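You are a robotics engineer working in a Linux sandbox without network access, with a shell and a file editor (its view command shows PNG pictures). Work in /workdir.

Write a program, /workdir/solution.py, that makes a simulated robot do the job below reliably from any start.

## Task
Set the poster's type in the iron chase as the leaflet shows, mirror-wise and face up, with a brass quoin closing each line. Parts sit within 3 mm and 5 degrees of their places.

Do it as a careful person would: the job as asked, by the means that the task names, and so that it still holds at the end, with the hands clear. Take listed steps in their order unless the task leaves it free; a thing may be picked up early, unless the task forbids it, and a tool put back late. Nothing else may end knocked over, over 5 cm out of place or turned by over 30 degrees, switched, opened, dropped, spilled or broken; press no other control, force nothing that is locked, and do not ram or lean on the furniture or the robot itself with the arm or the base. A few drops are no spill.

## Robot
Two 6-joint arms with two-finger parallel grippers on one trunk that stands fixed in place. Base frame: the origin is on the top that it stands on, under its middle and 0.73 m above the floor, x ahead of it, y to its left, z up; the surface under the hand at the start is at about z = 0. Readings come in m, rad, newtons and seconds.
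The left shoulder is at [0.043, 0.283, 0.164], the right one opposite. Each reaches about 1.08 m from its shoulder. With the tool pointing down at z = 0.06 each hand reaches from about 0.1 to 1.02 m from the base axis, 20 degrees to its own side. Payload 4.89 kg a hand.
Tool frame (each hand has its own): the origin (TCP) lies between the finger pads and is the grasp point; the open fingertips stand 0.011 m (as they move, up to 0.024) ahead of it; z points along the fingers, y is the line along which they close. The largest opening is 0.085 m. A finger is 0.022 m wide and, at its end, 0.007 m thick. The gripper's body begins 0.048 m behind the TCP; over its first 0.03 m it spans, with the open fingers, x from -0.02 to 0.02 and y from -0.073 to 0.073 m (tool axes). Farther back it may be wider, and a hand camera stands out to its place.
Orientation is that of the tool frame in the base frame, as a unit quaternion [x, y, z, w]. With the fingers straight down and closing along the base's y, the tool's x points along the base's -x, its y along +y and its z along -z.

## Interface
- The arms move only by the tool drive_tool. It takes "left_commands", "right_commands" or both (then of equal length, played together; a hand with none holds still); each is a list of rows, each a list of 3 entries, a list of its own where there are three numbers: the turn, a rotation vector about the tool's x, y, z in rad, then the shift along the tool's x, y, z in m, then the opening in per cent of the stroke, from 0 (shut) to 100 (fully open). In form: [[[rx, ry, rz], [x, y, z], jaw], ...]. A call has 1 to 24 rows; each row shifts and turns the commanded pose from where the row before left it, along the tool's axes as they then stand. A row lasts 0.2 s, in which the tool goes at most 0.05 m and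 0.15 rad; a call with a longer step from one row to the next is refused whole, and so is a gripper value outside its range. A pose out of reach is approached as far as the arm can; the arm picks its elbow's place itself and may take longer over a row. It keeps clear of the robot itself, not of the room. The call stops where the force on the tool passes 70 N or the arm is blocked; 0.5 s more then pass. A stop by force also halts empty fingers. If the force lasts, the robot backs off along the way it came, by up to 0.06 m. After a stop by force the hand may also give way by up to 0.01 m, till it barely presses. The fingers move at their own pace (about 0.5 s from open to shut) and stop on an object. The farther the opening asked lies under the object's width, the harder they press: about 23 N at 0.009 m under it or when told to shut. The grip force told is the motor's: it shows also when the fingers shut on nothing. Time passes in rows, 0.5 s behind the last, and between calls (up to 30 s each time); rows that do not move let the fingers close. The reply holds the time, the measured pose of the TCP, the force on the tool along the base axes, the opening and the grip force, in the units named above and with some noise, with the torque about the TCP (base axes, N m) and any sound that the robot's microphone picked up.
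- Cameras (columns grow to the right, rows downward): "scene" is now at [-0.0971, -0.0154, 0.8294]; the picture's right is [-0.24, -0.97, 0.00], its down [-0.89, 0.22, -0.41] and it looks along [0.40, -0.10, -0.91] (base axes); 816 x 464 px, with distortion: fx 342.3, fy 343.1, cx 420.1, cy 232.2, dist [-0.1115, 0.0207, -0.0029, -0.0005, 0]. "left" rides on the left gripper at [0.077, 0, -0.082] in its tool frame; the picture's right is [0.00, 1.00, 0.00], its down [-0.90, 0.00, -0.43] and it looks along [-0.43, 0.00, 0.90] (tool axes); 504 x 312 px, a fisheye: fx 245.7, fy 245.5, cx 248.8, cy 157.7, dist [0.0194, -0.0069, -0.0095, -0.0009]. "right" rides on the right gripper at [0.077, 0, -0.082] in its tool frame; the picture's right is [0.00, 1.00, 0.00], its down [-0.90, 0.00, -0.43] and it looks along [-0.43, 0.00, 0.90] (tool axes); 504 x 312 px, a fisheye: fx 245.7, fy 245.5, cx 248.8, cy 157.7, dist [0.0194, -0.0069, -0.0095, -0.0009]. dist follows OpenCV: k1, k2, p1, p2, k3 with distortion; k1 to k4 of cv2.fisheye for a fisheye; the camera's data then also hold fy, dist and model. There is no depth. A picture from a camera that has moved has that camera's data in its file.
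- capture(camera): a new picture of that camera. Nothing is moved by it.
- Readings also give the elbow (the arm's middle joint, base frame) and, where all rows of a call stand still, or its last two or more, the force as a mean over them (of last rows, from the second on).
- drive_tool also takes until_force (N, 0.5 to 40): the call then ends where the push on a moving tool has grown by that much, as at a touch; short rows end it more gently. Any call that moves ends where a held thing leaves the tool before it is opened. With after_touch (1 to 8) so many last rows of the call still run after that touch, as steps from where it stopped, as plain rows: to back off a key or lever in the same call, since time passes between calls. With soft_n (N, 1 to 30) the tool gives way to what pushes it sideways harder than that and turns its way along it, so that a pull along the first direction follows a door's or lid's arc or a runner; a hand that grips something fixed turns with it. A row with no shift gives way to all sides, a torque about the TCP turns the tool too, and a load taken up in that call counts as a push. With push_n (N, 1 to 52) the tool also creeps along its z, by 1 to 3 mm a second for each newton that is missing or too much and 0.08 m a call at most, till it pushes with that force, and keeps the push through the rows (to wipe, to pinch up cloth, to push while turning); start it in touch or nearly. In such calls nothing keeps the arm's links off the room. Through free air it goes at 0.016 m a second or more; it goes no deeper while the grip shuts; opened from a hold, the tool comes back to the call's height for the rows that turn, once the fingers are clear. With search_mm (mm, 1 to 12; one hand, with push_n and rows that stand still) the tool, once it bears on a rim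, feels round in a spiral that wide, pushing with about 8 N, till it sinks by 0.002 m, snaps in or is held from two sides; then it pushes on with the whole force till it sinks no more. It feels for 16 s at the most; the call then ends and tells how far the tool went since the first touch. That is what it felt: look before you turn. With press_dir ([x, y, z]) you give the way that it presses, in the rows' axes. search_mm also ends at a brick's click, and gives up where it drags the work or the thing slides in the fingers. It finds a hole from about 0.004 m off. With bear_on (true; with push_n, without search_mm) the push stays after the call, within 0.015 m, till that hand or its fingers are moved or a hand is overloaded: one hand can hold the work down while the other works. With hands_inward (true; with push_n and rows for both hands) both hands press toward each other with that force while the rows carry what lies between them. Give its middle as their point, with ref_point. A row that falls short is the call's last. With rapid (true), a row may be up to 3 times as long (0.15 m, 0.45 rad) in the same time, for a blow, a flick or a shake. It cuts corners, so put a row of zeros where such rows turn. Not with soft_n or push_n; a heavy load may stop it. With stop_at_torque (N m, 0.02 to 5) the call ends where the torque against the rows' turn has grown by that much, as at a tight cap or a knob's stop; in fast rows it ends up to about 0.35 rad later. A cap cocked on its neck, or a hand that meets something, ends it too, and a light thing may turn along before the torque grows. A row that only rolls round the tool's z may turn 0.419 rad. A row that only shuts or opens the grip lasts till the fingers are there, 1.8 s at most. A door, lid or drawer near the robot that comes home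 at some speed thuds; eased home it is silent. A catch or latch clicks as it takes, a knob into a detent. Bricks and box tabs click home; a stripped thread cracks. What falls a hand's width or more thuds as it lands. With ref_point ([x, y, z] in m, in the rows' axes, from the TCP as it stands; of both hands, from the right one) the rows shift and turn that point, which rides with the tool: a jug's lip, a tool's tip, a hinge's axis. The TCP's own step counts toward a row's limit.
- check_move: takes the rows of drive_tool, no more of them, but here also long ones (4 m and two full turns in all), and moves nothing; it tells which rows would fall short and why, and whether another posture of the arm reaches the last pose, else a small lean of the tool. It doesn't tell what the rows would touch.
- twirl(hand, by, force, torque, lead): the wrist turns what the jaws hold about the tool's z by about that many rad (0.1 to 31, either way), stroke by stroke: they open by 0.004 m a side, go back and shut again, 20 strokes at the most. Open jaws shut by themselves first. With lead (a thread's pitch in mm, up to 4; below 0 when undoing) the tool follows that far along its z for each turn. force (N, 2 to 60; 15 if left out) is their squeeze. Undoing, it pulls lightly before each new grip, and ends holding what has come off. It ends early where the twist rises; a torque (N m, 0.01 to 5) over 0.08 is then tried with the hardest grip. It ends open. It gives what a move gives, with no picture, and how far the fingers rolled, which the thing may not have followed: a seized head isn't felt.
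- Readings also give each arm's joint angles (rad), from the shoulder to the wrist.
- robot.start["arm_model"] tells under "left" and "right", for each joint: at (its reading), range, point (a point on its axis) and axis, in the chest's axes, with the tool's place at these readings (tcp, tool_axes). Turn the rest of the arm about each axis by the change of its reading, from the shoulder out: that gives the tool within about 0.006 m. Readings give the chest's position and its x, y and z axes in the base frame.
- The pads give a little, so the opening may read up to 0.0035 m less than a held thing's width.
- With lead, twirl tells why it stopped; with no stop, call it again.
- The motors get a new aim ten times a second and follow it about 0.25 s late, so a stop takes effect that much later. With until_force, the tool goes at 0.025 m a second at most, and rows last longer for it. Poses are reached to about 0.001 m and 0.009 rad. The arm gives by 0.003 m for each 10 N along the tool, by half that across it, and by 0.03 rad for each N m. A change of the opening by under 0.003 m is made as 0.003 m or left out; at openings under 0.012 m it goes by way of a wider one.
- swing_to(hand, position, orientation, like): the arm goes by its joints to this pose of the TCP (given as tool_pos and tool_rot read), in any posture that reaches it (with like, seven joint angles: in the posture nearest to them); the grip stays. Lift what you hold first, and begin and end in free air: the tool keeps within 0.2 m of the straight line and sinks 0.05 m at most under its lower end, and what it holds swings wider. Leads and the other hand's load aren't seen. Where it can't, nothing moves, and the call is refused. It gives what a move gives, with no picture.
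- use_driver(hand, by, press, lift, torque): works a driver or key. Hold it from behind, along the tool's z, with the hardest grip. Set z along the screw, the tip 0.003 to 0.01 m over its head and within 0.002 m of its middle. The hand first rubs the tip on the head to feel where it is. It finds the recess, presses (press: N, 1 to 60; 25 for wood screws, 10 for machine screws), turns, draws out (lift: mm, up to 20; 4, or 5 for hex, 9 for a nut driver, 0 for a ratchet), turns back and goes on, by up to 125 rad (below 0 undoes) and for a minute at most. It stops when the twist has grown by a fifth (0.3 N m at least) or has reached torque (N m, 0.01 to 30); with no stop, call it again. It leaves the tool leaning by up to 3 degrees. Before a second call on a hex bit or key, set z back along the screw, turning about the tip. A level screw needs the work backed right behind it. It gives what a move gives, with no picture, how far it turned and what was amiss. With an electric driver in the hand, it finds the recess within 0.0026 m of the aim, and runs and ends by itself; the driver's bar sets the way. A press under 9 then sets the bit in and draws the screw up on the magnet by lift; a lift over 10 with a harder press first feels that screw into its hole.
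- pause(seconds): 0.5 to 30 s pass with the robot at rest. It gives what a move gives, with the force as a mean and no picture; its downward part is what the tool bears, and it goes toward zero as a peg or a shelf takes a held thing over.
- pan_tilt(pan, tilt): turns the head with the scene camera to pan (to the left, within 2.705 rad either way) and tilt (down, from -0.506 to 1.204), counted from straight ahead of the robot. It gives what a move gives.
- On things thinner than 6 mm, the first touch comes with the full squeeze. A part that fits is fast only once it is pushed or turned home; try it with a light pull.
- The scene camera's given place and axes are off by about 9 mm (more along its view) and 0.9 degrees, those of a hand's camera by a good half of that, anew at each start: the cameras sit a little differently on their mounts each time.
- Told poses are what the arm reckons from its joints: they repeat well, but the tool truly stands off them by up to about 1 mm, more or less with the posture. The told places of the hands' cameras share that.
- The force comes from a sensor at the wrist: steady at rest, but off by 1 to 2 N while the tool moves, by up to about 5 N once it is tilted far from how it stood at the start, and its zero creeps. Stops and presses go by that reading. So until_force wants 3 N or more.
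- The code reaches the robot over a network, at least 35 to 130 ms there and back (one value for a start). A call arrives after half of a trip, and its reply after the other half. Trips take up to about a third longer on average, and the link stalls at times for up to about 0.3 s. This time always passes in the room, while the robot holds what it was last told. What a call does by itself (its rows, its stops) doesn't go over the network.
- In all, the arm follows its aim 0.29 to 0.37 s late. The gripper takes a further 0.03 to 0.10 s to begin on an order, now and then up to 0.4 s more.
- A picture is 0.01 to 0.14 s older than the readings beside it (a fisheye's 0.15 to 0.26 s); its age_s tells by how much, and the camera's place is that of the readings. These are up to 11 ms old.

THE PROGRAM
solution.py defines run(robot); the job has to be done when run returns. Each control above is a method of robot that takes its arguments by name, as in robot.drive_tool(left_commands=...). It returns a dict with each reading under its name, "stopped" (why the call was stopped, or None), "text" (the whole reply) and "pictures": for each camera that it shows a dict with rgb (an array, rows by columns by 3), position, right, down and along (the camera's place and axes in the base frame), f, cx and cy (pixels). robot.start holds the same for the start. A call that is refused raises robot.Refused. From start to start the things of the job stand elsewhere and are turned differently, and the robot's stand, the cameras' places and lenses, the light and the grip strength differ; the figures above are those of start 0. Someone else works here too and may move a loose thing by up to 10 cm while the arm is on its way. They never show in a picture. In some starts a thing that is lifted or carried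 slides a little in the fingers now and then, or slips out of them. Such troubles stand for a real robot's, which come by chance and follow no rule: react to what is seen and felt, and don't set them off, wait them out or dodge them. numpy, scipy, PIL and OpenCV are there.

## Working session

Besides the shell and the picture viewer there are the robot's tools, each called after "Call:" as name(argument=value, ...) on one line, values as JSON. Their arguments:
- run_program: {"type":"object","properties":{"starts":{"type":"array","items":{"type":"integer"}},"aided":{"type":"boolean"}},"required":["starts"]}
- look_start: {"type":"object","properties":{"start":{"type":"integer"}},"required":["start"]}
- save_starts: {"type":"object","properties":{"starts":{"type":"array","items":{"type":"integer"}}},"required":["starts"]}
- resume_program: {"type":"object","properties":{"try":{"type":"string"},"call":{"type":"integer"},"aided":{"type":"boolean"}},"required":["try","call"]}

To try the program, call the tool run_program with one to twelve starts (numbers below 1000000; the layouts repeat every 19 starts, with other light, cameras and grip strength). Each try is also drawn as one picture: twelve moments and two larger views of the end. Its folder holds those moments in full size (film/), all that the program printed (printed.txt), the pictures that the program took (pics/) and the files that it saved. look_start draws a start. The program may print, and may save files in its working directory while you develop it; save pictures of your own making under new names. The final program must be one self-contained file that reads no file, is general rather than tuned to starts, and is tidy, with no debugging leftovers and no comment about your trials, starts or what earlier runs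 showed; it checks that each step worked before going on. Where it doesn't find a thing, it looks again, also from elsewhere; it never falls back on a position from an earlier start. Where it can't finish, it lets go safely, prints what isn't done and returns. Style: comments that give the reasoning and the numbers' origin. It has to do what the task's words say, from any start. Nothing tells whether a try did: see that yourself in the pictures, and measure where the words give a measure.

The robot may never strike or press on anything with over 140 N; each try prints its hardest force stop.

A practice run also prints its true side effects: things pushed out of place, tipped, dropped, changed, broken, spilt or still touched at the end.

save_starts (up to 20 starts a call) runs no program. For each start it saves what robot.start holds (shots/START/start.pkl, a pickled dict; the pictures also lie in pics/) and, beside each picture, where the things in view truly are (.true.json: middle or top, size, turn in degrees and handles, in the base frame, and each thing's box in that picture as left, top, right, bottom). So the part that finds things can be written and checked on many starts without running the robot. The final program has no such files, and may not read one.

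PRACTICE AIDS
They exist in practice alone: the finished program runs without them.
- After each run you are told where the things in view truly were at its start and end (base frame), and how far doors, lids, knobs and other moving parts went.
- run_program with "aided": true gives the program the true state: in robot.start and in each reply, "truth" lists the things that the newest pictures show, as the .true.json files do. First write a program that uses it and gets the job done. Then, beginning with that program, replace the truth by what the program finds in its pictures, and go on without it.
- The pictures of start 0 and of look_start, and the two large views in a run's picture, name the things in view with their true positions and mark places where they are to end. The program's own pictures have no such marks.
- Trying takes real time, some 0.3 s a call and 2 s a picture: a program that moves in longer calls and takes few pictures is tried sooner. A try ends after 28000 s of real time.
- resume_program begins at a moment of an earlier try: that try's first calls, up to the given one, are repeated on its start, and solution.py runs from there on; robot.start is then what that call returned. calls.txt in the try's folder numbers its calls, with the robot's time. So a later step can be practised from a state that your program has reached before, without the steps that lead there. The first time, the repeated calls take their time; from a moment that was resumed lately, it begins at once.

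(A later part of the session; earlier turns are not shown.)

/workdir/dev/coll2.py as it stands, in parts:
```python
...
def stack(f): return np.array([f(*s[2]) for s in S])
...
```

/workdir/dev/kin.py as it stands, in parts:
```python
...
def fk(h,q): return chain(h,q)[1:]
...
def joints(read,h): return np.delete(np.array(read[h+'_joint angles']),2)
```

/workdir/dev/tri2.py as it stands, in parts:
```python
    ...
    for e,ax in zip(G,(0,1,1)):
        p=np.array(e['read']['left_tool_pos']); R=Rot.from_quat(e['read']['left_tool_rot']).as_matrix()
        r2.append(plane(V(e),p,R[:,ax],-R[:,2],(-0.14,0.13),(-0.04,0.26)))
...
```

View /workdir/v/a.png

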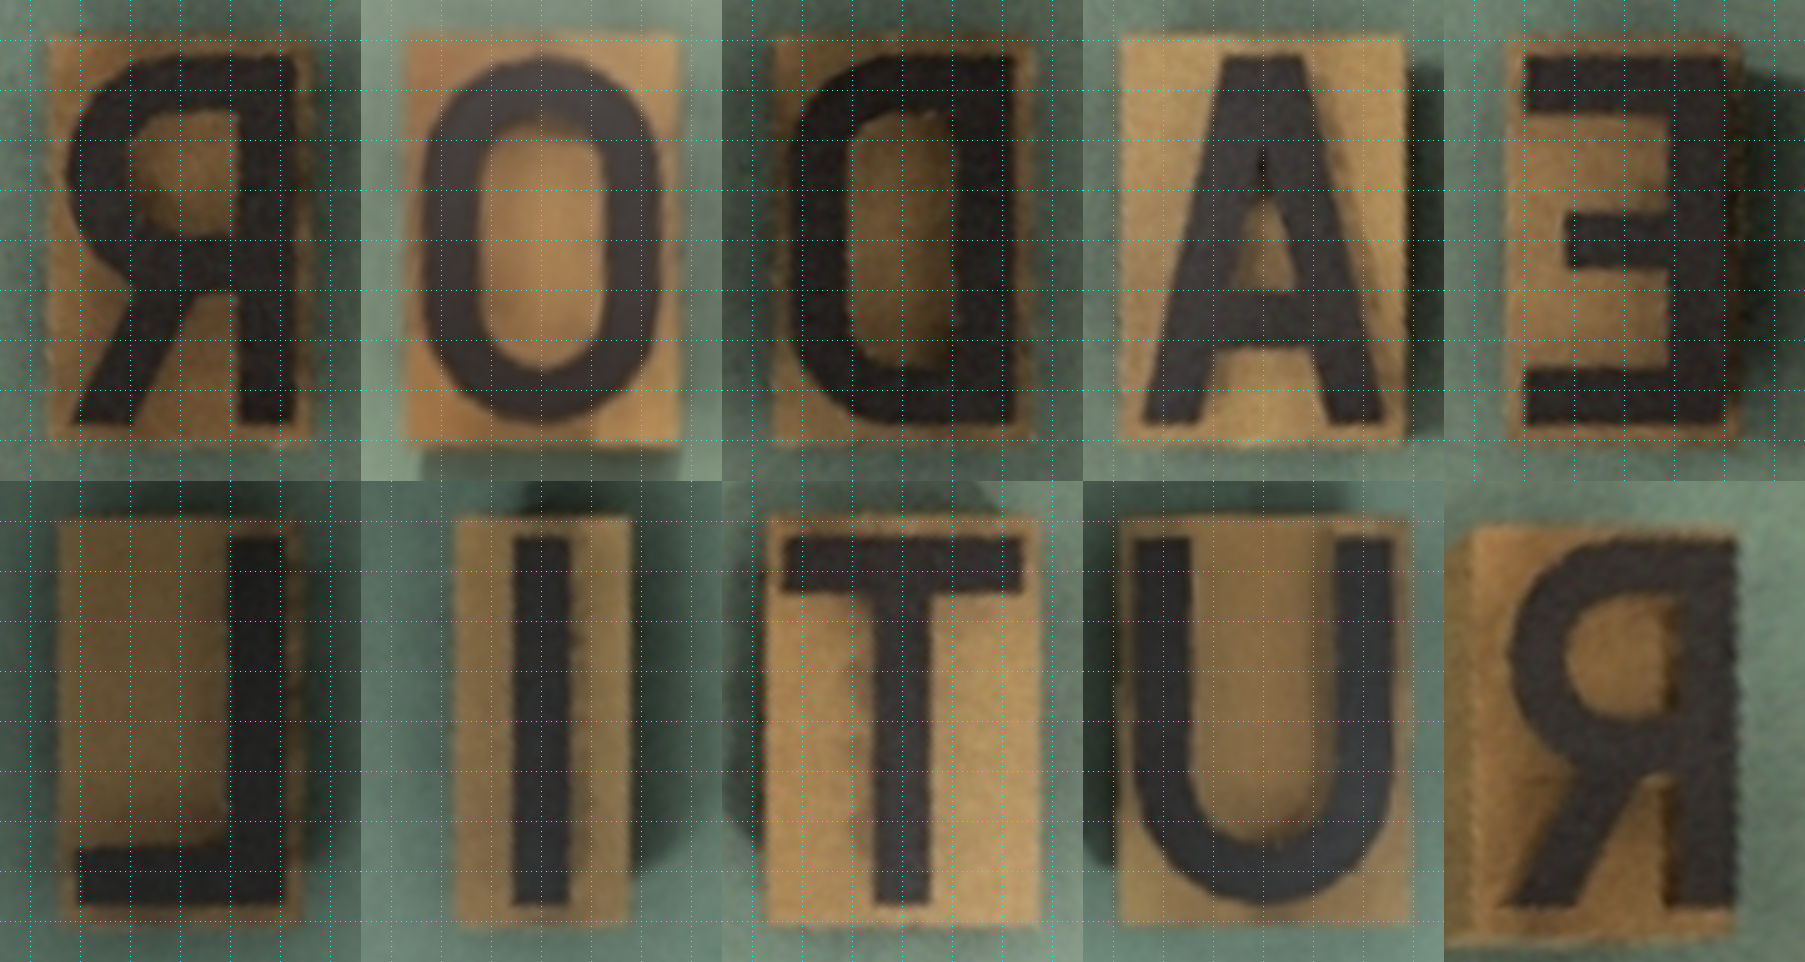

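```bash
cd /workdir; cat > dev/col.py <<'EOF'
import pickle,json,numpy as np,cv2
W=600
def plot(pts,img,col):
    for a,b in pts:
        x=int((a+0.3)/1.5*W); y=int((0.4-b)/2.0*W)
        if 0<=x<W and 0<=y<W: img[y,x]=col
imgs=[np.zeros((W,W,3),np.uint8) for _ in range(3)]
tabs=[]
for i in range(19):
    d=pickle.load(open(f'shots/{i}/start.pkl','rb'))
    for c in('left','right','scene'):
        rgb=cv2.GaussianBlur(d['pictures'][c]['rgb'].astype(np.float32),(0,0),0.7)+4
        a=np.log(rgb[...,0]/rgb[...,1]); b=np.log(rgb[...,2]/rgb[...,1])
        g=(a+b<-0.2)&(a<-0.03)&(rgb[...,1]>60)
        ta,tb=np.median(a[g]),np.median(b[g]); tabs.append((ta,tb,g.mean()))
        if c=='scene': continue
        for t in json.load(open(f'shots/{i}/pics/000_{c}.true.json'))['things']:
            if 'box' not in t: continue
            x0,y0,x1,y1=t['box']
            if x0<30 or y0<0 or x1>474 or y1>312: continue
            s=np.s_[max(y0-8,0):y1+8,x0-8:x1+8]
            k=0 if 'letter' in t['name'] else 1 if 'quoin' in t['name'] else 2 if 'space' in t['name'] else None
            if k is None: continue
            plot(np.c_[(a[s]-ta).ravel(),(b[s]-tb).ravel()],imgs[k],(255,255,255))
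print(np.round(np.percentile(tabs,[0,10,50,90,100],axis=0),2))
for im in imgs:
    for v in np.arange(-0.2,1.2,0.2): x=int((v+0.3)/1.5*W); im[::3,x]=(0,0,255); cv2.putText(im,'%.1f'%v,(x,12),0,0.4,(0,255,255))
    for v in np.arange(-1.4,0.4,0.2): y=int((0.4-v)/2*W); im[y,::3]=(0,0,255); cv2.putText(im,'%.1f'%v,(0,y),0,0.4,(0,255,255))
cv2.imwrite('v/a.png',np.hstack(imgs))
EOF
python3 dev/col.py
```

```text
[[-0.23 -0.23  0.23]
 [-0.17 -0.18  0.27]
 [-0.15 -0.15  0.38]
 [-0.11 -0.11  0.45]
 [-0.04 -0.07  0.51]]
```

View /workdir/v/a.png

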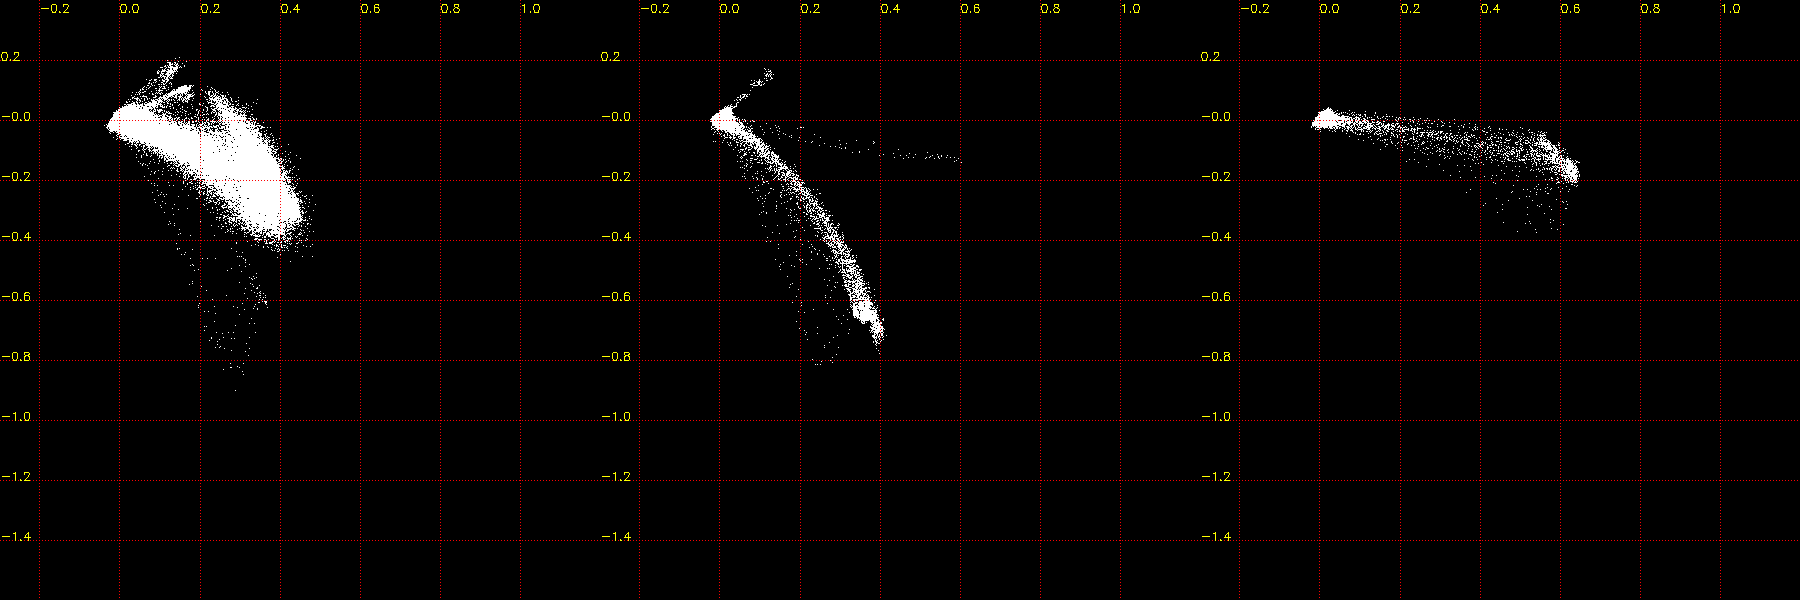

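```bash
cd /workdir; ls; ls dev runs; cat dev/base.py; cat dev/cam.py; cat dev/kin.py
```

```text
dev
pics
runs
shots
solution.py
start0
v
dev:
base.py
cal1.py
cam.py
col.py
coll.py
coll2.py
gl1.py
kin.py
mont.py
tri.py
tri2.py

runs:
002_start5
003_start0
004_start1
005_start5
006_start5
007_start5
008_start9
import numpy as np, cv2, time, pickle
from scipy.spatial.transform import Rotation as Rot

def down(yaw, pitch=0.0):
    R0 = np.array([[-1.,0,0],[0,1,0],[0,0,-1]])
    return Rot.from_euler('z', yaw).as_matrix() @ Rot.from_euler('y', -pitch).as_matrix() @ R0

class Bot:
    def __init__(s, robot):
        s.r = robot; s.last = robot.start; s.jaw = {'left':100,'right':100}
    def pose(s, h):
        return np.array(s.last[h+'_tool_pos']), Rot.from_quat(s.last[h+'_tool_rot']).as_matrix()
    def rows(s, h, p1, R1, jaw, step=0.045, ang=0.14):
        p0, R0 = s.pose(h); p1=np.array(p1,float)
        rv = Rot.from_matrix(R0.T @ R1).as_rotvec()
        n = max(1, int(np.ceil(max(np.linalg.norm(p1-p0)/step, np.linalg.norm(rv)/ang))))
        out=[]; R=R0
        for i in range(n):
            out.append([list(map(float,rv/n)), list(map(float,R.T@((p1-p0)/n))), float(jaw)])
            R = R @ Rot.from_rotvec(rv/n).as_matrix()
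        return out
    def go(s, h, p1, R1, jaw=None, step=0.045, **kw):
        if jaw is not None: s.jaw[h]=jaw
        rows = s.rows(h,p1,R1,s.jaw[h],step)
        for i in range(0,len(rows),24):
            t=time.time()
            s.last = s.r.drive_tool(**{h+'_commands':rows[i:i+24]}, **kw)
        p,R=s.pose(h)
        print('go',h,np.round(p1,4),'err',np.round((p-p1)*1000,1),np.round(Rot.from_matrix(R@R1.T).as_rotvec(),4),s.last['stopped'],'t',s.last['t'], list(s.last.get('pictures',{}).keys()))
        return s.last

CAM=np.array([0.077,0,-0.081]); ALONG=np.array([-0.43,0,0.903])
def lookpose(target, dist, yaw, pitch, up=0.0):
    R=down(yaw,pitch)
    a=Rot.from_rotvec([0,up,0]).apply(ALONG)
    return np.array(target)-R@a*dist-R@CAM, R
LOG=[]
def shot(b,h,tag):
    b.last=b.r.pause(seconds=0.5)
    pic=b.r.capture(camera=h)['pictures'][h]
    LOG.append(dict(tag=tag,hand=h,pic=pic,read={k:v for k,v in b.last.items() if k not in('pictures','text')}))
def save():
    pickle.dump(LOG,open('log.pkl','wb'))
import numpy as np, cv2
from scipy.spatial.transform import Rotation as Rot
class View:
    def __init__(s, pic, fix=None):
        s.pic=pic; s.rgb=pic['rgb'].astype(np.float32)
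        M=np.array([pic['right'],pic['down'],pic['along']],float).T
        u,_,vt=np.linalg.svd(M); s.R0=u@vt; s.p0=np.array(pic['position'],float)
        s.set(np.zeros(6) if fix is None else fix)
    def set(s,fix):
        s.R=s.R0@Rot.from_rotvec(fix[3:6]).as_matrix(); s.p=s.p0+s.R0@fix[:3]
    def project(s,P):
        q=(P-s.p)@s.R; pic=s.pic; k=pic['dist']
        r=np.hypot(q[...,0],q[...,1])+1e-12
        t=np.arctan2(r,q[...,2]); t2=t*t
        g=t*(1+t2*(k[0]+t2*(k[1]+t2*(k[2]+t2*k[3]))))/r
        return np.stack([pic['f']*g*q[...,0]+pic['cx'],pic['fy']*g*q[...,1]+pic['cy']],-1)
    def sample(s,uv):
        uv=uv.astype(np.float32)
        return cv2.remap(s.rgb,uv[...,0],uv[...,1],cv2.INTER_CUBIC)
    def ortho(s,pose,z,hx,hy,res):
        xs=np.arange(-hx,hx+res/2,res); ys=np.arange(hy,-hy-res/2,-res)
        X,Y=np.meshgrid(xs,ys); c,sn=np.cos(pose[2]),np.sin(pose[2])
        P=np.stack([pose[0]+c*X-sn*Y,pose[1]+sn*X+c*Y,np.full_like(X,z)],-1)
        return s.sample(s.project(P))
import numpy as np
from scipy.spatial.transform import Rotation as Rot
UP=np.array([0,0,1.]); FOOT=np.array([0.06,-0.42,0])
LO=np.array([-2.967,-1.658,0.035,-1.152,-2.967,-3.054]); HI=np.array([2.967,1.955,2.862,4.765,2.967,3.054])
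def mir(h): return np.array([1,-1.,1]) if h=='left' else np.ones(3)
def chain(h,q):
    u=np.array([np.cos(q[0]),np.sin(q[0]),0]); s=np.array([-u[1],u[0],0])
    S=FOOT+0.138*s+0.164*UP
    E2=S+0.425*(np.sin(q[1])*u+np.cos(q[1])*UP); E=E2-0.131*s
    W1=E+0.392*(np.sin(q[1]+q[2])*u+np.cos(q[1]+q[2])*UP); W2=W1+0.127*s
    a=q[1]+q[2]-q[3]; d=np.cos(a)*u-np.sin(a)*UP; W3=W2+0.1*d
    tz=-np.sin(q[4])*(np.sin(a)*u+np.cos(a)*UP)+np.cos(q[4])*s
    tx=-np.cos(q[5])*d-np.sin(q[5])*np.cross(tz,d)
    m=mir(h); tx=tx*m; tz=tz*m
    R=np.c_[tx,np.cross(tz,tx),tz]
    return dict(S=S*m,E2=E2*m,E=E*m,W1=W1*m,W2=W2*m,W3=W3*m,s=s*m,d=d*m,B=FOOT*m),W3*m+0.242*tz,R
def fk(h,q): return chain(h,q)[1:]
def ik(h,p,R):
    m=mir(h); tx=R[:,0]*m; tz=R[:,2]*m; w=p*m-0.242*tz-FOOT
    r=np.hypot(w[0],w[1])
    if r<0.136: return None
    q1=np.arctan2(w[1],w[0])-np.arcsin(0.134/r)
    u=np.array([np.cos(q1),np.sin(q1),0]); s=np.array([-u[1],u[0],0])
    q5=np.arccos(np.clip(tz@s,-1,1)); a=np.arctan2(-tz@u,-tz[2]); d=np.cos(a)*u-np.sin(a)*UP
    w=w-0.1*d; x,z=w@u,w[2]-0.164
    c=(x*x+z*z-0.425**2-0.392**2)/(2*0.425*0.392)
    if abs(c)>1: return None
    q3=np.arccos(c); q2=np.arctan2(x,z)-np.arctan2(0.392*np.sin(q3),0.425+0.392*c)
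    q6=np.arctan2(-tx@np.cross(tz,d),-tx@d)
    q=np.array([q1,q2,q3,q2+q3-a,q5,q6])
    return q if np.all(q>LO) and np.all(q<HI) else None
def joints(read,h): return np.delete(np.array(read[h+'_joint angles']),2)
```

```bash
cd /workdir; cat dev/cal1.py; cat dev/coll.py; cat solution.py; cat shots/0/pics/000_scene.true.json | head -c 3000
```

```text
import sys; sys.path.insert(0,'dev')
from cam import *
import pickle
from scipy.optimize import least_squares
from scipy.ndimage import gaussian_filter1d
L=pickle.load(open(sys.argv[1],'rb'))
L=[e for e in L if e['tag']=='chase']
pose0=np.array([float(a) for a in sys.argv[2:5]]); pose0[2]=np.radians(pose0[2])
def world(pose,P):
    c,s=np.cos(pose[2]),np.sin(pose[2])
    return np.stack([pose[0]+c*P[...,0]-s*P[...,1],pose[1]+s*P[...,0]+c*P[...,1],P[...,2]],-1)
def local(pose,P):
    c,s=np.cos(pose[2]),np.sin(pose[2]); d=P[:2]-pose[:2]
    return np.array([c*d[0]+s*d[1],-s*d[0]+c*d[1],P[2]])
def rect(x0,x1,y0,y1,n=(24,14)):
    out=[]
    for y,s in((y0,-1),(y1,1)):
        xs=np.linspace(x0+.004,x1-.004,n[0]); out.append((np.c_[xs,xs*0+y],np.array([0,s])))
    for x,s in((x0,-1),(x1,1)):
        ys=np.linspace(y0+.003,y1-.003,n[1]); out.append((np.c_[ys*0+x,ys],np.array([s,0])))
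    return out
def model(g,cam):
    P=[];N=[];W=[]
    for pts,n in rect(-g[0],g[0],-g[1],g[1]):
        z=0.0 if (cam[:2]-pts[0])@n>0 else 0.018
        P.append(np.c_[pts,np.full(len(pts),z)]);N.append(np.tile([*n,0],(len(pts),1)));W.append(np.tile([0,1,0],(len(pts),1)))
    for pts,n in rect(-g[2],g[2],g[3],g[4],(8,3)):
        P.append(np.c_[pts,np.full(len(pts),g[5])]);N.append(np.tile([*n,0],(len(pts),1)));W.append(np.tile([-1,0,0],(len(pts),1)))
    return map(np.vstack,(P,N,W))
def measure(v,P,N,W,reach):
    uv=v.project(P); T=np.cross([0,0,1.],N)
    t=v.project(P+T*1e-4)-uv; t/=np.linalg.norm(t,axis=1)[:,None]
    n=np.c_[t[:,1],-t[:,0]]; n*=np.sign(((v.project(P+N*1e-4)-uv)*n).sum(1))[:,None]
    s=np.arange(-reach-2,reach+2.01,0.25)
    prof=0
    for a in(-2,-1,0,1,2):
        prof=prof+(v.sample(uv[:,None]+s[None,:,None]*n[:,None]+a*t[:,None])*W[:,None]).sum(-1)/5
    d=gaussian_filter1d(prof,3,axis=1,order=1)*4
    k=8+np.argmax(d[:,8:-8],1); i=np.arange(len(k))
    a,b,c=d[i,k-1],d[i,k],d[i,k+1]
    off=s[k]+0.25*0.5*(a-c)/np.minimum(a-2*b+c,-1e-6)
    ok=(b>3)&(b>=a)&(b>=c)&(uv[:,0]>30)&(uv[:,0]<474)&(uv[:,1]>4)&(uv[:,1]<308)
    return uv+off[:,None]*n,n,ok
g0=np.array([.1228,.0758,.0352,-.0722,-.0588,.0183])
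V=[View(e['pic']) for e in L]; H=[0 if e['hand']=='left' else 1 for e in L]
x=np.r_[np.zeros(12),pose0,g0]
for it,reach in enumerate((14,10,6,4,2,2,1.5,1.5)):
    obs=[]
    for v,h in zip(V,H):
        v.set(x[6*h:6*h+6]); cam=local(x[12:15],v.p)
        P,N,W=model(x[15:],cam)
        Nw=world([0,0,x[14]],N*1.0)
        obs.append((cam,)+measure(v,world(x[12:15],P),Nw,W,reach))
    def res(x,split=False):
        r=[]
        for v,h,(cam,uv,n,ok) in zip(V,H,obs):
            v.set(x[6*h:6*h+6]); P,_,_=model(x[15:],cam)
            r.append((((v.project(world(x[12:15],P))-uv)*n).sum(1))[ok])
        if split: return r
        return np.concatenate(r+[(x[15:]-g0)*1e5])
    x=least_squares(res,x,loss='cauchy',f_scale=max(0.3,reach/6),x_scale=1e-3).x
    r=res(x,True)
    print(it,np.round(np.median(np.abs(np.concatenate(r))),3))
print(np.round(x[:6]*1e3,2),np.round(x[6:12]*1e3,2),np.round(x[12:14]*1e3,2),np.degrees(x[14]),np.round(x[15:]*1e3,2))
print([round(float(np.median(np.abs(a))),2) for a in r])
# per view pose
for v,h,(cam,uv,n,ok),e in zip(V,H,obs,L):
    v.set(x[6*h:6*h+6]); P,_,_=model(x[15:],cam)
    f=lambda p:(((v.project(world(p,P)+[0,0,p[3]])-uv)*n).sum(1))[ok]
    s=least_squares(f,np.r_[x[12:15],0],loss='cauchy',f_scale=.3,x_scale=1e-3)
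    print(h,np.round((s.x-np.r_[x[12:15],0])*1e3,2),np.round(np.median(np.abs(s.fun)),3),ok.sum(), e['read'][e['hand']+'_joint angles'][-1])
pickle.dump(x,open(sys.argv[1]+'.cal','wb'))
# channel edges
rows=[]
for v,h,(cam,uv,n,ok),e in zip(V,H,obs,L):
    v.set(x[6*h:6*h+6]); P,_,_=model(x[15:],cam)
    f=lambda p:(((v.project(world(p,P)+[0,0,p[3]])-uv)*n).sum(1))[ok]
    p=least_squares(f,np.r_[x[12:15],0],loss='cauchy',f_scale=.3,x_scale=1e-3).x
    res_=0.0001
    im=v.ortho(p,0.018+p[3],0.13,0.08,res_).mean(2)
    xs=np.arange(-.13,.13+res_/2,res_)*1e3; ys=np.arange(.08,-.08-res_/2,-res_)*1e3
    def edge(prof,c,near,sg,w=1.5):
        d=gaussian_filter1d(prof,3,order=1)*np.sign(c[1]-c[0])*sg
        m=np.abs(c-near)<w
        return c[m][np.argmax(d[m])]
    py=np.median(im[:,np.abs(xs)<80],axis=1)
    s=f'{h} cam {np.round(cam*1e3)} '
    for y,inn in((54,-1),(11,1),(-11,-1),(-54,1)):
        vis=(cam[1]*1e3-y)*inn>0
        top=edge(py,ys,y,-inn if vis else inn)
        s+=f' y{y}:{top:.2f}'+('v' if vis else 'h')
        wdt=(cam[1]*1e3-y)*inn/(cam[2]*1e3-18)
        if wdt>0.25:
            b=edge(py,ys,y+inn*wdt*10,inn,2.5); s+='[%.1f]'%(18-(cam[2]*1e3-18)*(b-y)/(cam[1]*1e3-b))
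    for yy in (32,-32):
      px=np.median(im[np.abs(ys-yy)<15],axis=0)
      for xx,inn in((-101,1),(101,-1)):
        wdt=(cam[0]*1e3-xx)*inn/(cam[2]*1e3-18)
        if wdt>0.25:
            top=edge(px,xs,xx,-inn); b=edge(px,xs,xx+inn*wdt*10,inn,2.5)
            s+=f' x:{top:.2f}[%.1f]'%(18-(cam[2]*1e3-18)*(b-xx)/(cam[0]*1e3-b))
    print(s)
import sys; sys.path.insert(0,'dev')
from kin import *
import pickle,re,collections
out,qr=pickle.load(open('runs/007_start5/chk.pkl','rb')); qr=np.delete(qr,2)
D=[]
cnt=collections.Counter()
for k,poses,t in out:
    m=re.search(r'\(row (\d+): ([^;]*); short by ([\d.]+) m and ([\d.]+)',t)
    cnt[m.group(2) if m else t]+=1
    D.append((k,poses,(int(m.group(1)),m.group(2),float(m.group(3)),float(m.group(4))) if m else None))
print(cnt)
print([t for _,_,t in out if 'short' in t][:3])
print(collections.Counter((k,d[0]) for k,_,d in D if d))
def seg(a,b,r,n=None):
    n=n or max(2,int(np.linalg.norm(b-a)/0.015)+1)
    return np.c_[np.linspace(a,b,n),np.full(n,r)]
def parts(h,q):
    c,p,R=chain(h,q); s=c['s']; d=c['d']; tz=R[:,2]; B=c['B']
    T=lambda x,y,z:p+R@np.array([x,y,z])
    return dict(base=seg(B+[0,0,0.02],B+[0,0,0.183],0.06), sh=seg(c['S']-0.1*s,c['S']+0.02*s,0.06), up=seg(c['S'],c['E2'],0.05),
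      elb=seg(c['E']+0.02*s,c['E']+0.14*s,0.055), fore=seg(c['E'],c['W1'],0.038), w1=seg(c['W1']-0.02*s,c['W1']+0.12*s,0.04),
      w2=seg(c['W2']-0.01*d,c['W3']+0.01*d,0.04), w3=seg(c['W3']-0.02*tz,T(0,0,-0.09),0.04),
      cam=seg(T(0.04,0,-0.11),T(0.082,0,-0.085),0.016), 
      f1=seg(T(0,0.055,-0.05),T(0,0.05,0.0),0.016), f2=seg(T(0,-0.055,-0.05),T(0,-0.05,0.0),0.016))
def dist(A,B): return (np.linalg.norm(A[:,None,:3]-B[None,:,:3],axis=2)-A[:,None,3]-B[None,:,3]).min()
other=parts('right',qr)
res=collections.defaultdict(list)
if __name__=='__main__':
  for k,poses,d in D:
    if k==0: continue
    if d and (d[0]<10 or 'body' not in d[1] and 'other' not in d[1]): continue
    p,R=poses[d[0]-1 if d else -1]
    q=ik('left',p,R)
    if q is None: continue
    P=parts('left',q); best=(9,)
    for a in('fore','w1','w2','w3','cam','f1','f2'):
        for nm,O in [(n,P[n]) for n in('base','sh','up') if a!='fore']+[('o'+n,v) for n,v in other.items()]:
            best=min(best,(dist(P[a],O),a,nm))
    res[(best[1][0] if best[1] in('f1','f2') else best[1],best[2],bool(d))].append(round(best[0]*1e3))
  for k in sorted(res): 
    v=sorted(res[k]); print(k,len(v),v if k[2] else v[:12])
import numpy as np, cv2, time, pickle
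from scipy.spatial.transform import Rotation as Rot

def down(yaw, pitch=0.0):
    R0 = np.array([[-1.,0,0],[0,1,0],[0,0,-1]])
    return Rot.from_euler('z', yaw).as_matrix() @ Rot.from_euler('y', -pitch).as_matrix() @ R0

class Bot:
    def __init__(s, robot):
        s.r = robot; s.last = robot.start; s.jaw = {'left':100,'right':100}
    def pose(s, h):
        return np.array(s.last[h+'_tool_pos']), Rot.from_quat(s.last[h+'_tool_rot']).as_matrix()
    def rows(s, h, p1, R1, jaw, step=0.045, ang=0.14):
        p0, R0 = s.pose(h); p1=np.array(p1,float)
        rv = Rot.from_matrix(R0.T @ R1).as_rotvec()
        n = max(1, int(np.ceil(max(np.linalg.norm(p1-p0)/step, np.linalg.norm(rv)/ang))))
        out=[]; R=R0
        for i in range(n):
            out.append([list(map(float,rv/n)), list(map(float,R.T@((p1-p0)/n))), float(jaw)])
            R = R @ Rot.from_rotvec(rv/n).as_matrix()
        return out
    def go(s, h, p1, R1, jaw=None, step=0.045, **kw):
        if jaw is not None: s.jaw[h]=jaw
        rows = s.rows(h,p1,R1,s.jaw[h],step)
        for i in range(0,len(rows),24):
            t=time.time()
            s.last = s.r.drive_tool(**{h+'_commands':rows[i:i+24]}, **kw)
        p,R=s.pose(h)
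        print('go',h,np.round(p1,4),'err',np.round((p-p1)*1000,1),np.round(Rot.from_matrix(R@R1.T).as_rotvec(),4),s.last['stopped'],'t',s.last['t'], list(s.last.get('pictures',{}).keys()))
        return s.last

CAM=np.array([0.077,0,-0.081]); ALONG=np.array([-0.43,0,0.903])
def lookpose(target, dist, yaw, pitch, up=0.0):
    R=down(yaw,pitch)
    a=Rot.from_rotvec([0,up,0]).apply(ALONG)
    return np.array(target)-R@a*dist-R@CAM, R
LOG=[]
def shot(b,h,tag):
    b.last=b.r.pause(seconds=0.5)
    pic=b.r.capture(camera=h)['pictures'][h]
    LOG.append(dict(tag=tag,hand=h,pic=pic,read={k:v for k,v in b.last.items() if k not in('pictures','text')}))
def save():
    pickle.dump(LOG,open('log.pkl','wb'))
def camat(pos,target):
    a=np.array(target,float)-pos; a/=np.linalg.norm(a)
    yaw=np.arctan2(a[1],a[0]); pitch=np.arccos(-a[2])-0.444
    R=down(yaw,pitch); return np.array(pos)-R@CAM,R
def run(robot):
    b=Bot(robot)
    things=robot.start['truth']
    ch=[t for t in things if 'chase' in t['name']][0]
    c=np.array(ch['centre']); c[2]=0.018
    park={'left':[0.45,0.5,0.3],'right':[0.45,-0.5,0.3]}
    for h in ('left','right'): b.go(h,park[h],down(0))
    for h in ('right','left'):
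        sg=1 if h=='right' else -1
        for yaw,pitch,d,up in [(0,-0.44,0.26,0.1),(0,0,0.2,0.2),(1.57*sg,-0.44,0.26,0.1),(1.57*sg,0,0.22,0.1),(0,0,0.26,0.),(-1.57*sg,0,0.22,0.1),(0,0,0.25,0.1)]:
            p,R=lookpose(c,d,yaw,pitch,up)
            b.go(h,p,R); shot(b,h,'chase')
        for t in things:
            if 'chase' in t['name']: continue
            x,y,_=t['centre']
            if (y>0.0)!=(h=='left') or x<0.12 or np.hypot(x-0.06,abs(y)-0.42)<0.24: continue
            for pitch,d,dy in ((-0.44,0.135,0),(0.15,0.145,0),(0.15,0.145,1.4)):
                p,R=lookpose([x,y,0.023],d,(0.0 if x>0.25 else sg*0.6)+dy*sg,pitch,0.0)
                b.go(h,[p[0],p[1],0.09],R); b.go(h,p,R); shot(b,h,t)
        b.go(h,[0.3,-0.1*sg,0.25],down(sg*1.5))
        for pos in ([0.03,-0.16*sg,0.2],[0.03,-0.2*sg,0.14],[0.12,-0.06*sg,0.25]):
            p,R=camat(np.array(pos),[0.02,0,0.09]); b.go(h,p,R); shot(b,h,'post')
        b.go(h,[0.3,-0.1*sg,0.25],down(sg*1.5))
        b.go(h,park[h],down(0))
    b.go('left',[0.36,0.15,0.2],down(0),jaw=50)
    p,R=camat(np.array([0.36,-0.12,0.32]),[0.36,0.15,0.30]); b.go('right',p,R); shot(b,'right','grip')
    b.go('left',[0.36,0.15,0.2],down(1.57)); shot(b,'right','grip')
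    b.go('left',[0.36,0.15,0.2],down(1.57),jaw=70); shot(b,'right','grip')
    save()
{"time_s": 0.0, "things": [{"name": "iron chase", "centre": [0.357, -0.016, 0.009], "size": [0.246, 0.152, 0.018], "yaw": -91.0, "tilt": 0, "foot_top_z": [0.0, 0.018], "box": [338, 180, 436, 247]}, {"name": "letter r type block", "centre": [0.168, -0.246, 0.012], "size": [0.027, 0.042, 0.023], "yaw": 27.0, "tilt": 0, "foot_top_z": [0.0, 0.023], "box": [477, 246, 497, 265]}, {"name": "letter o type block", "centre": [0.199, -0.149, 0.012], "size": [0.028, 0.042, 0.023], "yaw": -146.0, "tilt": 0, "foot_top_z": [0.0, 0.023], "box": [438, 243, 457, 263]}, {"name": "letter d type block", "centre": [0.487, -0.346, 0.012], "size": [0.026, 0.042, 0.023], "yaw": 54.0, "tilt": 0, "foot_top_z": [0.0, 0.023], "box": [478, 144, 492, 161]}, {"name": "letter a type block", "centre": [0.331, -0.412, 0.012], "size": [0.029, 0.042, 0.023], "yaw": 59.0, "tilt": 0, "foot_top_z": [0.0, 0.023], "box": [516, 182, 531, 200]}, {"name": "blank space block", "centre": [0.196, 0.337, 0.01], "size": [0.02, 0.042, 0.019], "yaw": -155.0, "tilt": 0, "foot_top_z": [0.0, 0.019], "box": [252, 287, 272, 305]}, {"name": "letter d type block", "centre": [0.341, -0.203, 0.012], "size": [0.026, 0.042, 0.023], "yaw": -88.0, "tilt": 0, "foot_top_z": [0.0, 0.023], "box": [445, 194, 460, 212]}, {"name": "letter e type block", "centre": [0.467, -0.053, 0.012], "size": [0.024, 0.042, 0.023], "yaw": -15.0, "tilt": 0, "foot_top_z": [0.0, 0.023], "box": [383, 171, 399, 183]}, {"name": "brass quoin", "centre": [0.426, 0.215, 0.01], "size": [0.02, 0.042, 0.02], "yaw": 121.0, "tilt": 0, "foot_top_z": [0.0, 0.02], "box": [293, 200, 308, 216]}, {"name": "letter l type block", "centre": [0.222, 0.18, 0.012], "size": [0.025, 0.042, 0.023], "yaw":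 -69.0, "tilt": 0, "foot_top_z": [0.0, 0.023], "box": [311, 263, 330, 283]}, {"name": "letter e type block", "centre": [0.329, 0.292, 0.012], "size": [0.024, 0.042, 0.023], "yaw": 128.0, "tilt": 0, "foot_top_z": [0.0, 0.023], "box": [267, 236, 285, 254]}, {"name": "letter i type block", "centre": [0.55, 0.235, 0.012], "size": [0.018, 0.042, 0.023], "yaw": 103.0, "tilt": 0, "foot_top_z": [0.0, 0.023], "box": [284, 166, 297, 182]}, {"name": "letter t type block", "centre": [0.215, 0.084, 0.012], "size": [0.028, 0.042, 0.023], "yaw": -31.0, "tilt": 0, "foot_top_z": [0.0, 0.023], "box": [347, 259, 368, 276]}, {"name": "letter u type block", "centre": [0.198, 0.01, 0.012], "size": [0.03, 0.042, 0.023], "yaw": 12.0, "tilt": 0, "foot_top_z": [0.0, 0.023], "box": [377, 258, 398, 277]}, {"name": "letter r type block", "centre": [0.111, 0.227, 0.012], "size": [0.027, 0.042, 0.023], "yaw": -93.0, "tilt": 0, "foot_top_z": [0.0, 0.023], "box": [301, 309, 314, 329]}, {"name": "letter a type block", "centre": [0.314, 0.182, 0.012], "size": [0.029, 0.042, 0.023], "yaw": 35.0, "tilt": 0, "foot_top_z": [0.0, 0.023], "box": [306, 231, 326, 251]}]}
```

View /workdir/start0/pics/000_scene.png

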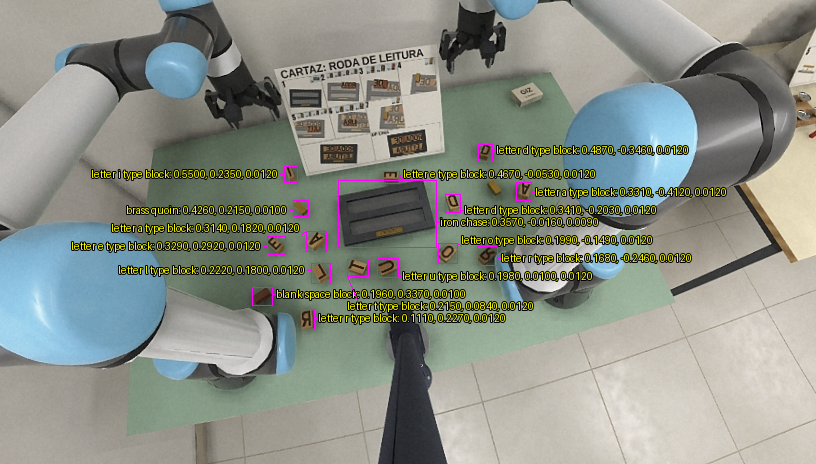

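```bash
cd /workdir; mkdir -p src; cat > dev/orth19.py <<'E'
import sys; sys.path.insert(0,'dev')
import pickle, numpy as np, cv2
from kin import *
def proj(pic,P):
    M=np.array([pic['right'],pic['down'],pic['along']]).T
    q=(P-np.array(pic['position']))@M
    x,y=q[...,0]/q[...,2],q[...,1]/q[...,2]; k=pic['dist']; r2=x*x+y*y
    g=1+r2*(k[0]+r2*(k[1]+r2*k[4]))
    return np.stack([pic['f']*(x*g+2*k[2]*x*y+k[3]*(r2+2*x*x))+pic['cx'],pic['fy']*(y*g+k[2]*(r2+2*y*y)+2*k[3]*x*y)+pic['cy']],-1).astype(np.float32)
ims=[]
for s in range(19):
    st=pickle.load(open(f'shots/{s}/start.pkl','rb')); pic=st['pictures']['scene']
    err=[np.round(np.linalg.norm(fk(h,joints(st,h))[0]-st[h+'_tool_pos'])*1e3,1) for h in('left','right')]
    print(s,err,st['left_tool_pos'],st['right_tool_pos'],st['head pan, tilt'],np.round(pic['position'],3),round(pic['f']))
    xs=np.arange(1.0,-0.2,-0.004); ys=np.arange(0.95,-0.85,-0.004)
    Y,X=np.meshgrid(ys,xs); uv=proj(pic,np.stack([X,Y,0*X],-1))
    im=cv2.remap(pic['rgb'],uv[...,0],uv[...,1],cv2.INTER_LINEAR)[...,::-1].copy()
    for x in(0,0.5): cv2.line(im,(0,int((1-x)/.004)),(20,int((1-x)/.004)),(0,0,255))
    for y in(0.7,0,-0.7): cv2.line(im,(int((.95-y)/.004),0),(int((.95-y)/.004),300),(0,0,255))
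    cv2.putText(im,str(s),(5,20),0,0.7,(0,0,255),2); ims.append(im)
ims.append(ims[0]*0)
cv2.imwrite('v/o19.png',np.vstack([np.hstack(ims[i:i+4]) for i in range(0,20,4)]))
E
python3 dev/orth19.py
```

```text
0 [np.float64(0.9), np.float64(0.5)] [0.5127, 0.2279, 0.2773] [0.5383, -0.28, 0.2939] [-0.239, 1.15] [-0.097 -0.015  0.829] 342
1 [np.float64(0.5), np.float64(0.2)] [0.4834, 0.5265, 0.2806] [0.5601, -0.0208, 0.2623] [0.141, 1.19] [-0.099  0.009  0.827] 348
2 [np.float64(0.5), np.float64(1.1)] [0.609, 0.2716, 0.2918] [0.6868, -0.3408, 0.2449] [-0.279, 1.168] [-0.099 -0.018  0.828] 354
3 [np.float64(0.3), np.float64(0.8)] [0.5379, 0.1591, 0.2753] [0.5163, -0.2194, 0.2795] [0.236, 1.148] [-0.097  0.015  0.83 ] 365
4 [np.float64(0.3), np.float64(0.2)] [0.4745, -0.0152, 0.2863] [0.5401, -0.4676, 0.3068] [-0.038, 1.138] [-0.094 -0.002  0.83 ] 403
5 [np.float64(0.5), np.float64(0.4)] [0.5516, 0.1047, 0.3377] [0.604, -0.4428, 0.3421] [-0.073, 1.15] [-0.095 -0.005  0.829] 446
6 [np.float64(0.3), np.float64(0.8)] [0.5864, 0.1275, 0.2533] [0.5645, -0.2834, 0.334] [-0.126, 1.166] [-0.097 -0.008  0.828] 423
7 [np.float64(0.9), np.float64(0.6)] [0.6322, 0.3401, 0.2719] [0.5275, -0.1904, 0.3307] [-0.124, 1.077] [-0.09  -0.009  0.834] 383
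8 [np.float64(0.6), np.float64(0.7)] [0.552, 0.0991, 0.3074] [0.5556, -0.2752, 0.3063] [-0.3, 0.969] [-0.085 -0.023  0.842] 337
9 [np.float64(0.7), np.float64(0.4)] [0.5735, 0.2721, 0.3086] [0.5046, -0.2452, 0.3354] [-0.126, 1.117] [-0.093 -0.008  0.832] 388
10 [np.float64(0.6), np.float64(1.0)] [0.5717, 0.2862, 0.3442] [0.5854, -0.2754, 0.2758] [-0.115, 1.093] [-0.091 -0.008  0.833] 416
11 [np.float64(0.5), np.float64(0.6)] [0.5591, 0.0466, 0.3426] [0.5934, -0.4761, 0.2484] [0.096, 1.061] [-0.088  0.007  0.836] 362
12 [np.float64(0.1), np.float64(1.0)] [0.5221, 0.2053, 0.3313] [0.5236, -0.2008, 0.2766] [0.016, 1.164] [-0.096  0.001  0.828] 342
13 [np.float64(0.5), np.float64(0.5)] [0.5154, 0.2222, 0.3235] [0.5338, -0.1722, 0.2751] [0.065, 1.115] [-0.092  0.004  0.832] 361
14 [np.float64(0.5), np.float64(0.4)] [0.6003, 0.2764, 0.3474] [0.5473, -0.1241, 0.2893] [-0.211, 1.164] [-0.098 -0.013  0.828] 421
15 [np.float64(1.2), np.float64(0.7)] [0.56, 0.0412, 0.2462] [0.5037, -0.4521, 0.259] [-0.36, 1.011] [-0.089 -0.027  0.839] 375
16 [np.float64(0.5), np.float64(0.3)] [0.462, 0.3894, 0.2994] [0.5587, -0.0499, 0.2526] [0.312, 1.091] [-0.094  0.022  0.833] 386
17 [np.float64(0.3), np.float64(0.7)] [0.5507, 0.1075, 0.2544] [0.6037, -0.4556, 0.3188] [-0.028, 1.155] [-0.096 -0.002  0.829] 420
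18 [np.float64(0.8), np.float64(0.8)] [0.4921, 0.3622, 0.2799] [0.5518, -0.1034, 0.2677] [0.093, 1.115] [-0.093  0.006  0.832] 408
```

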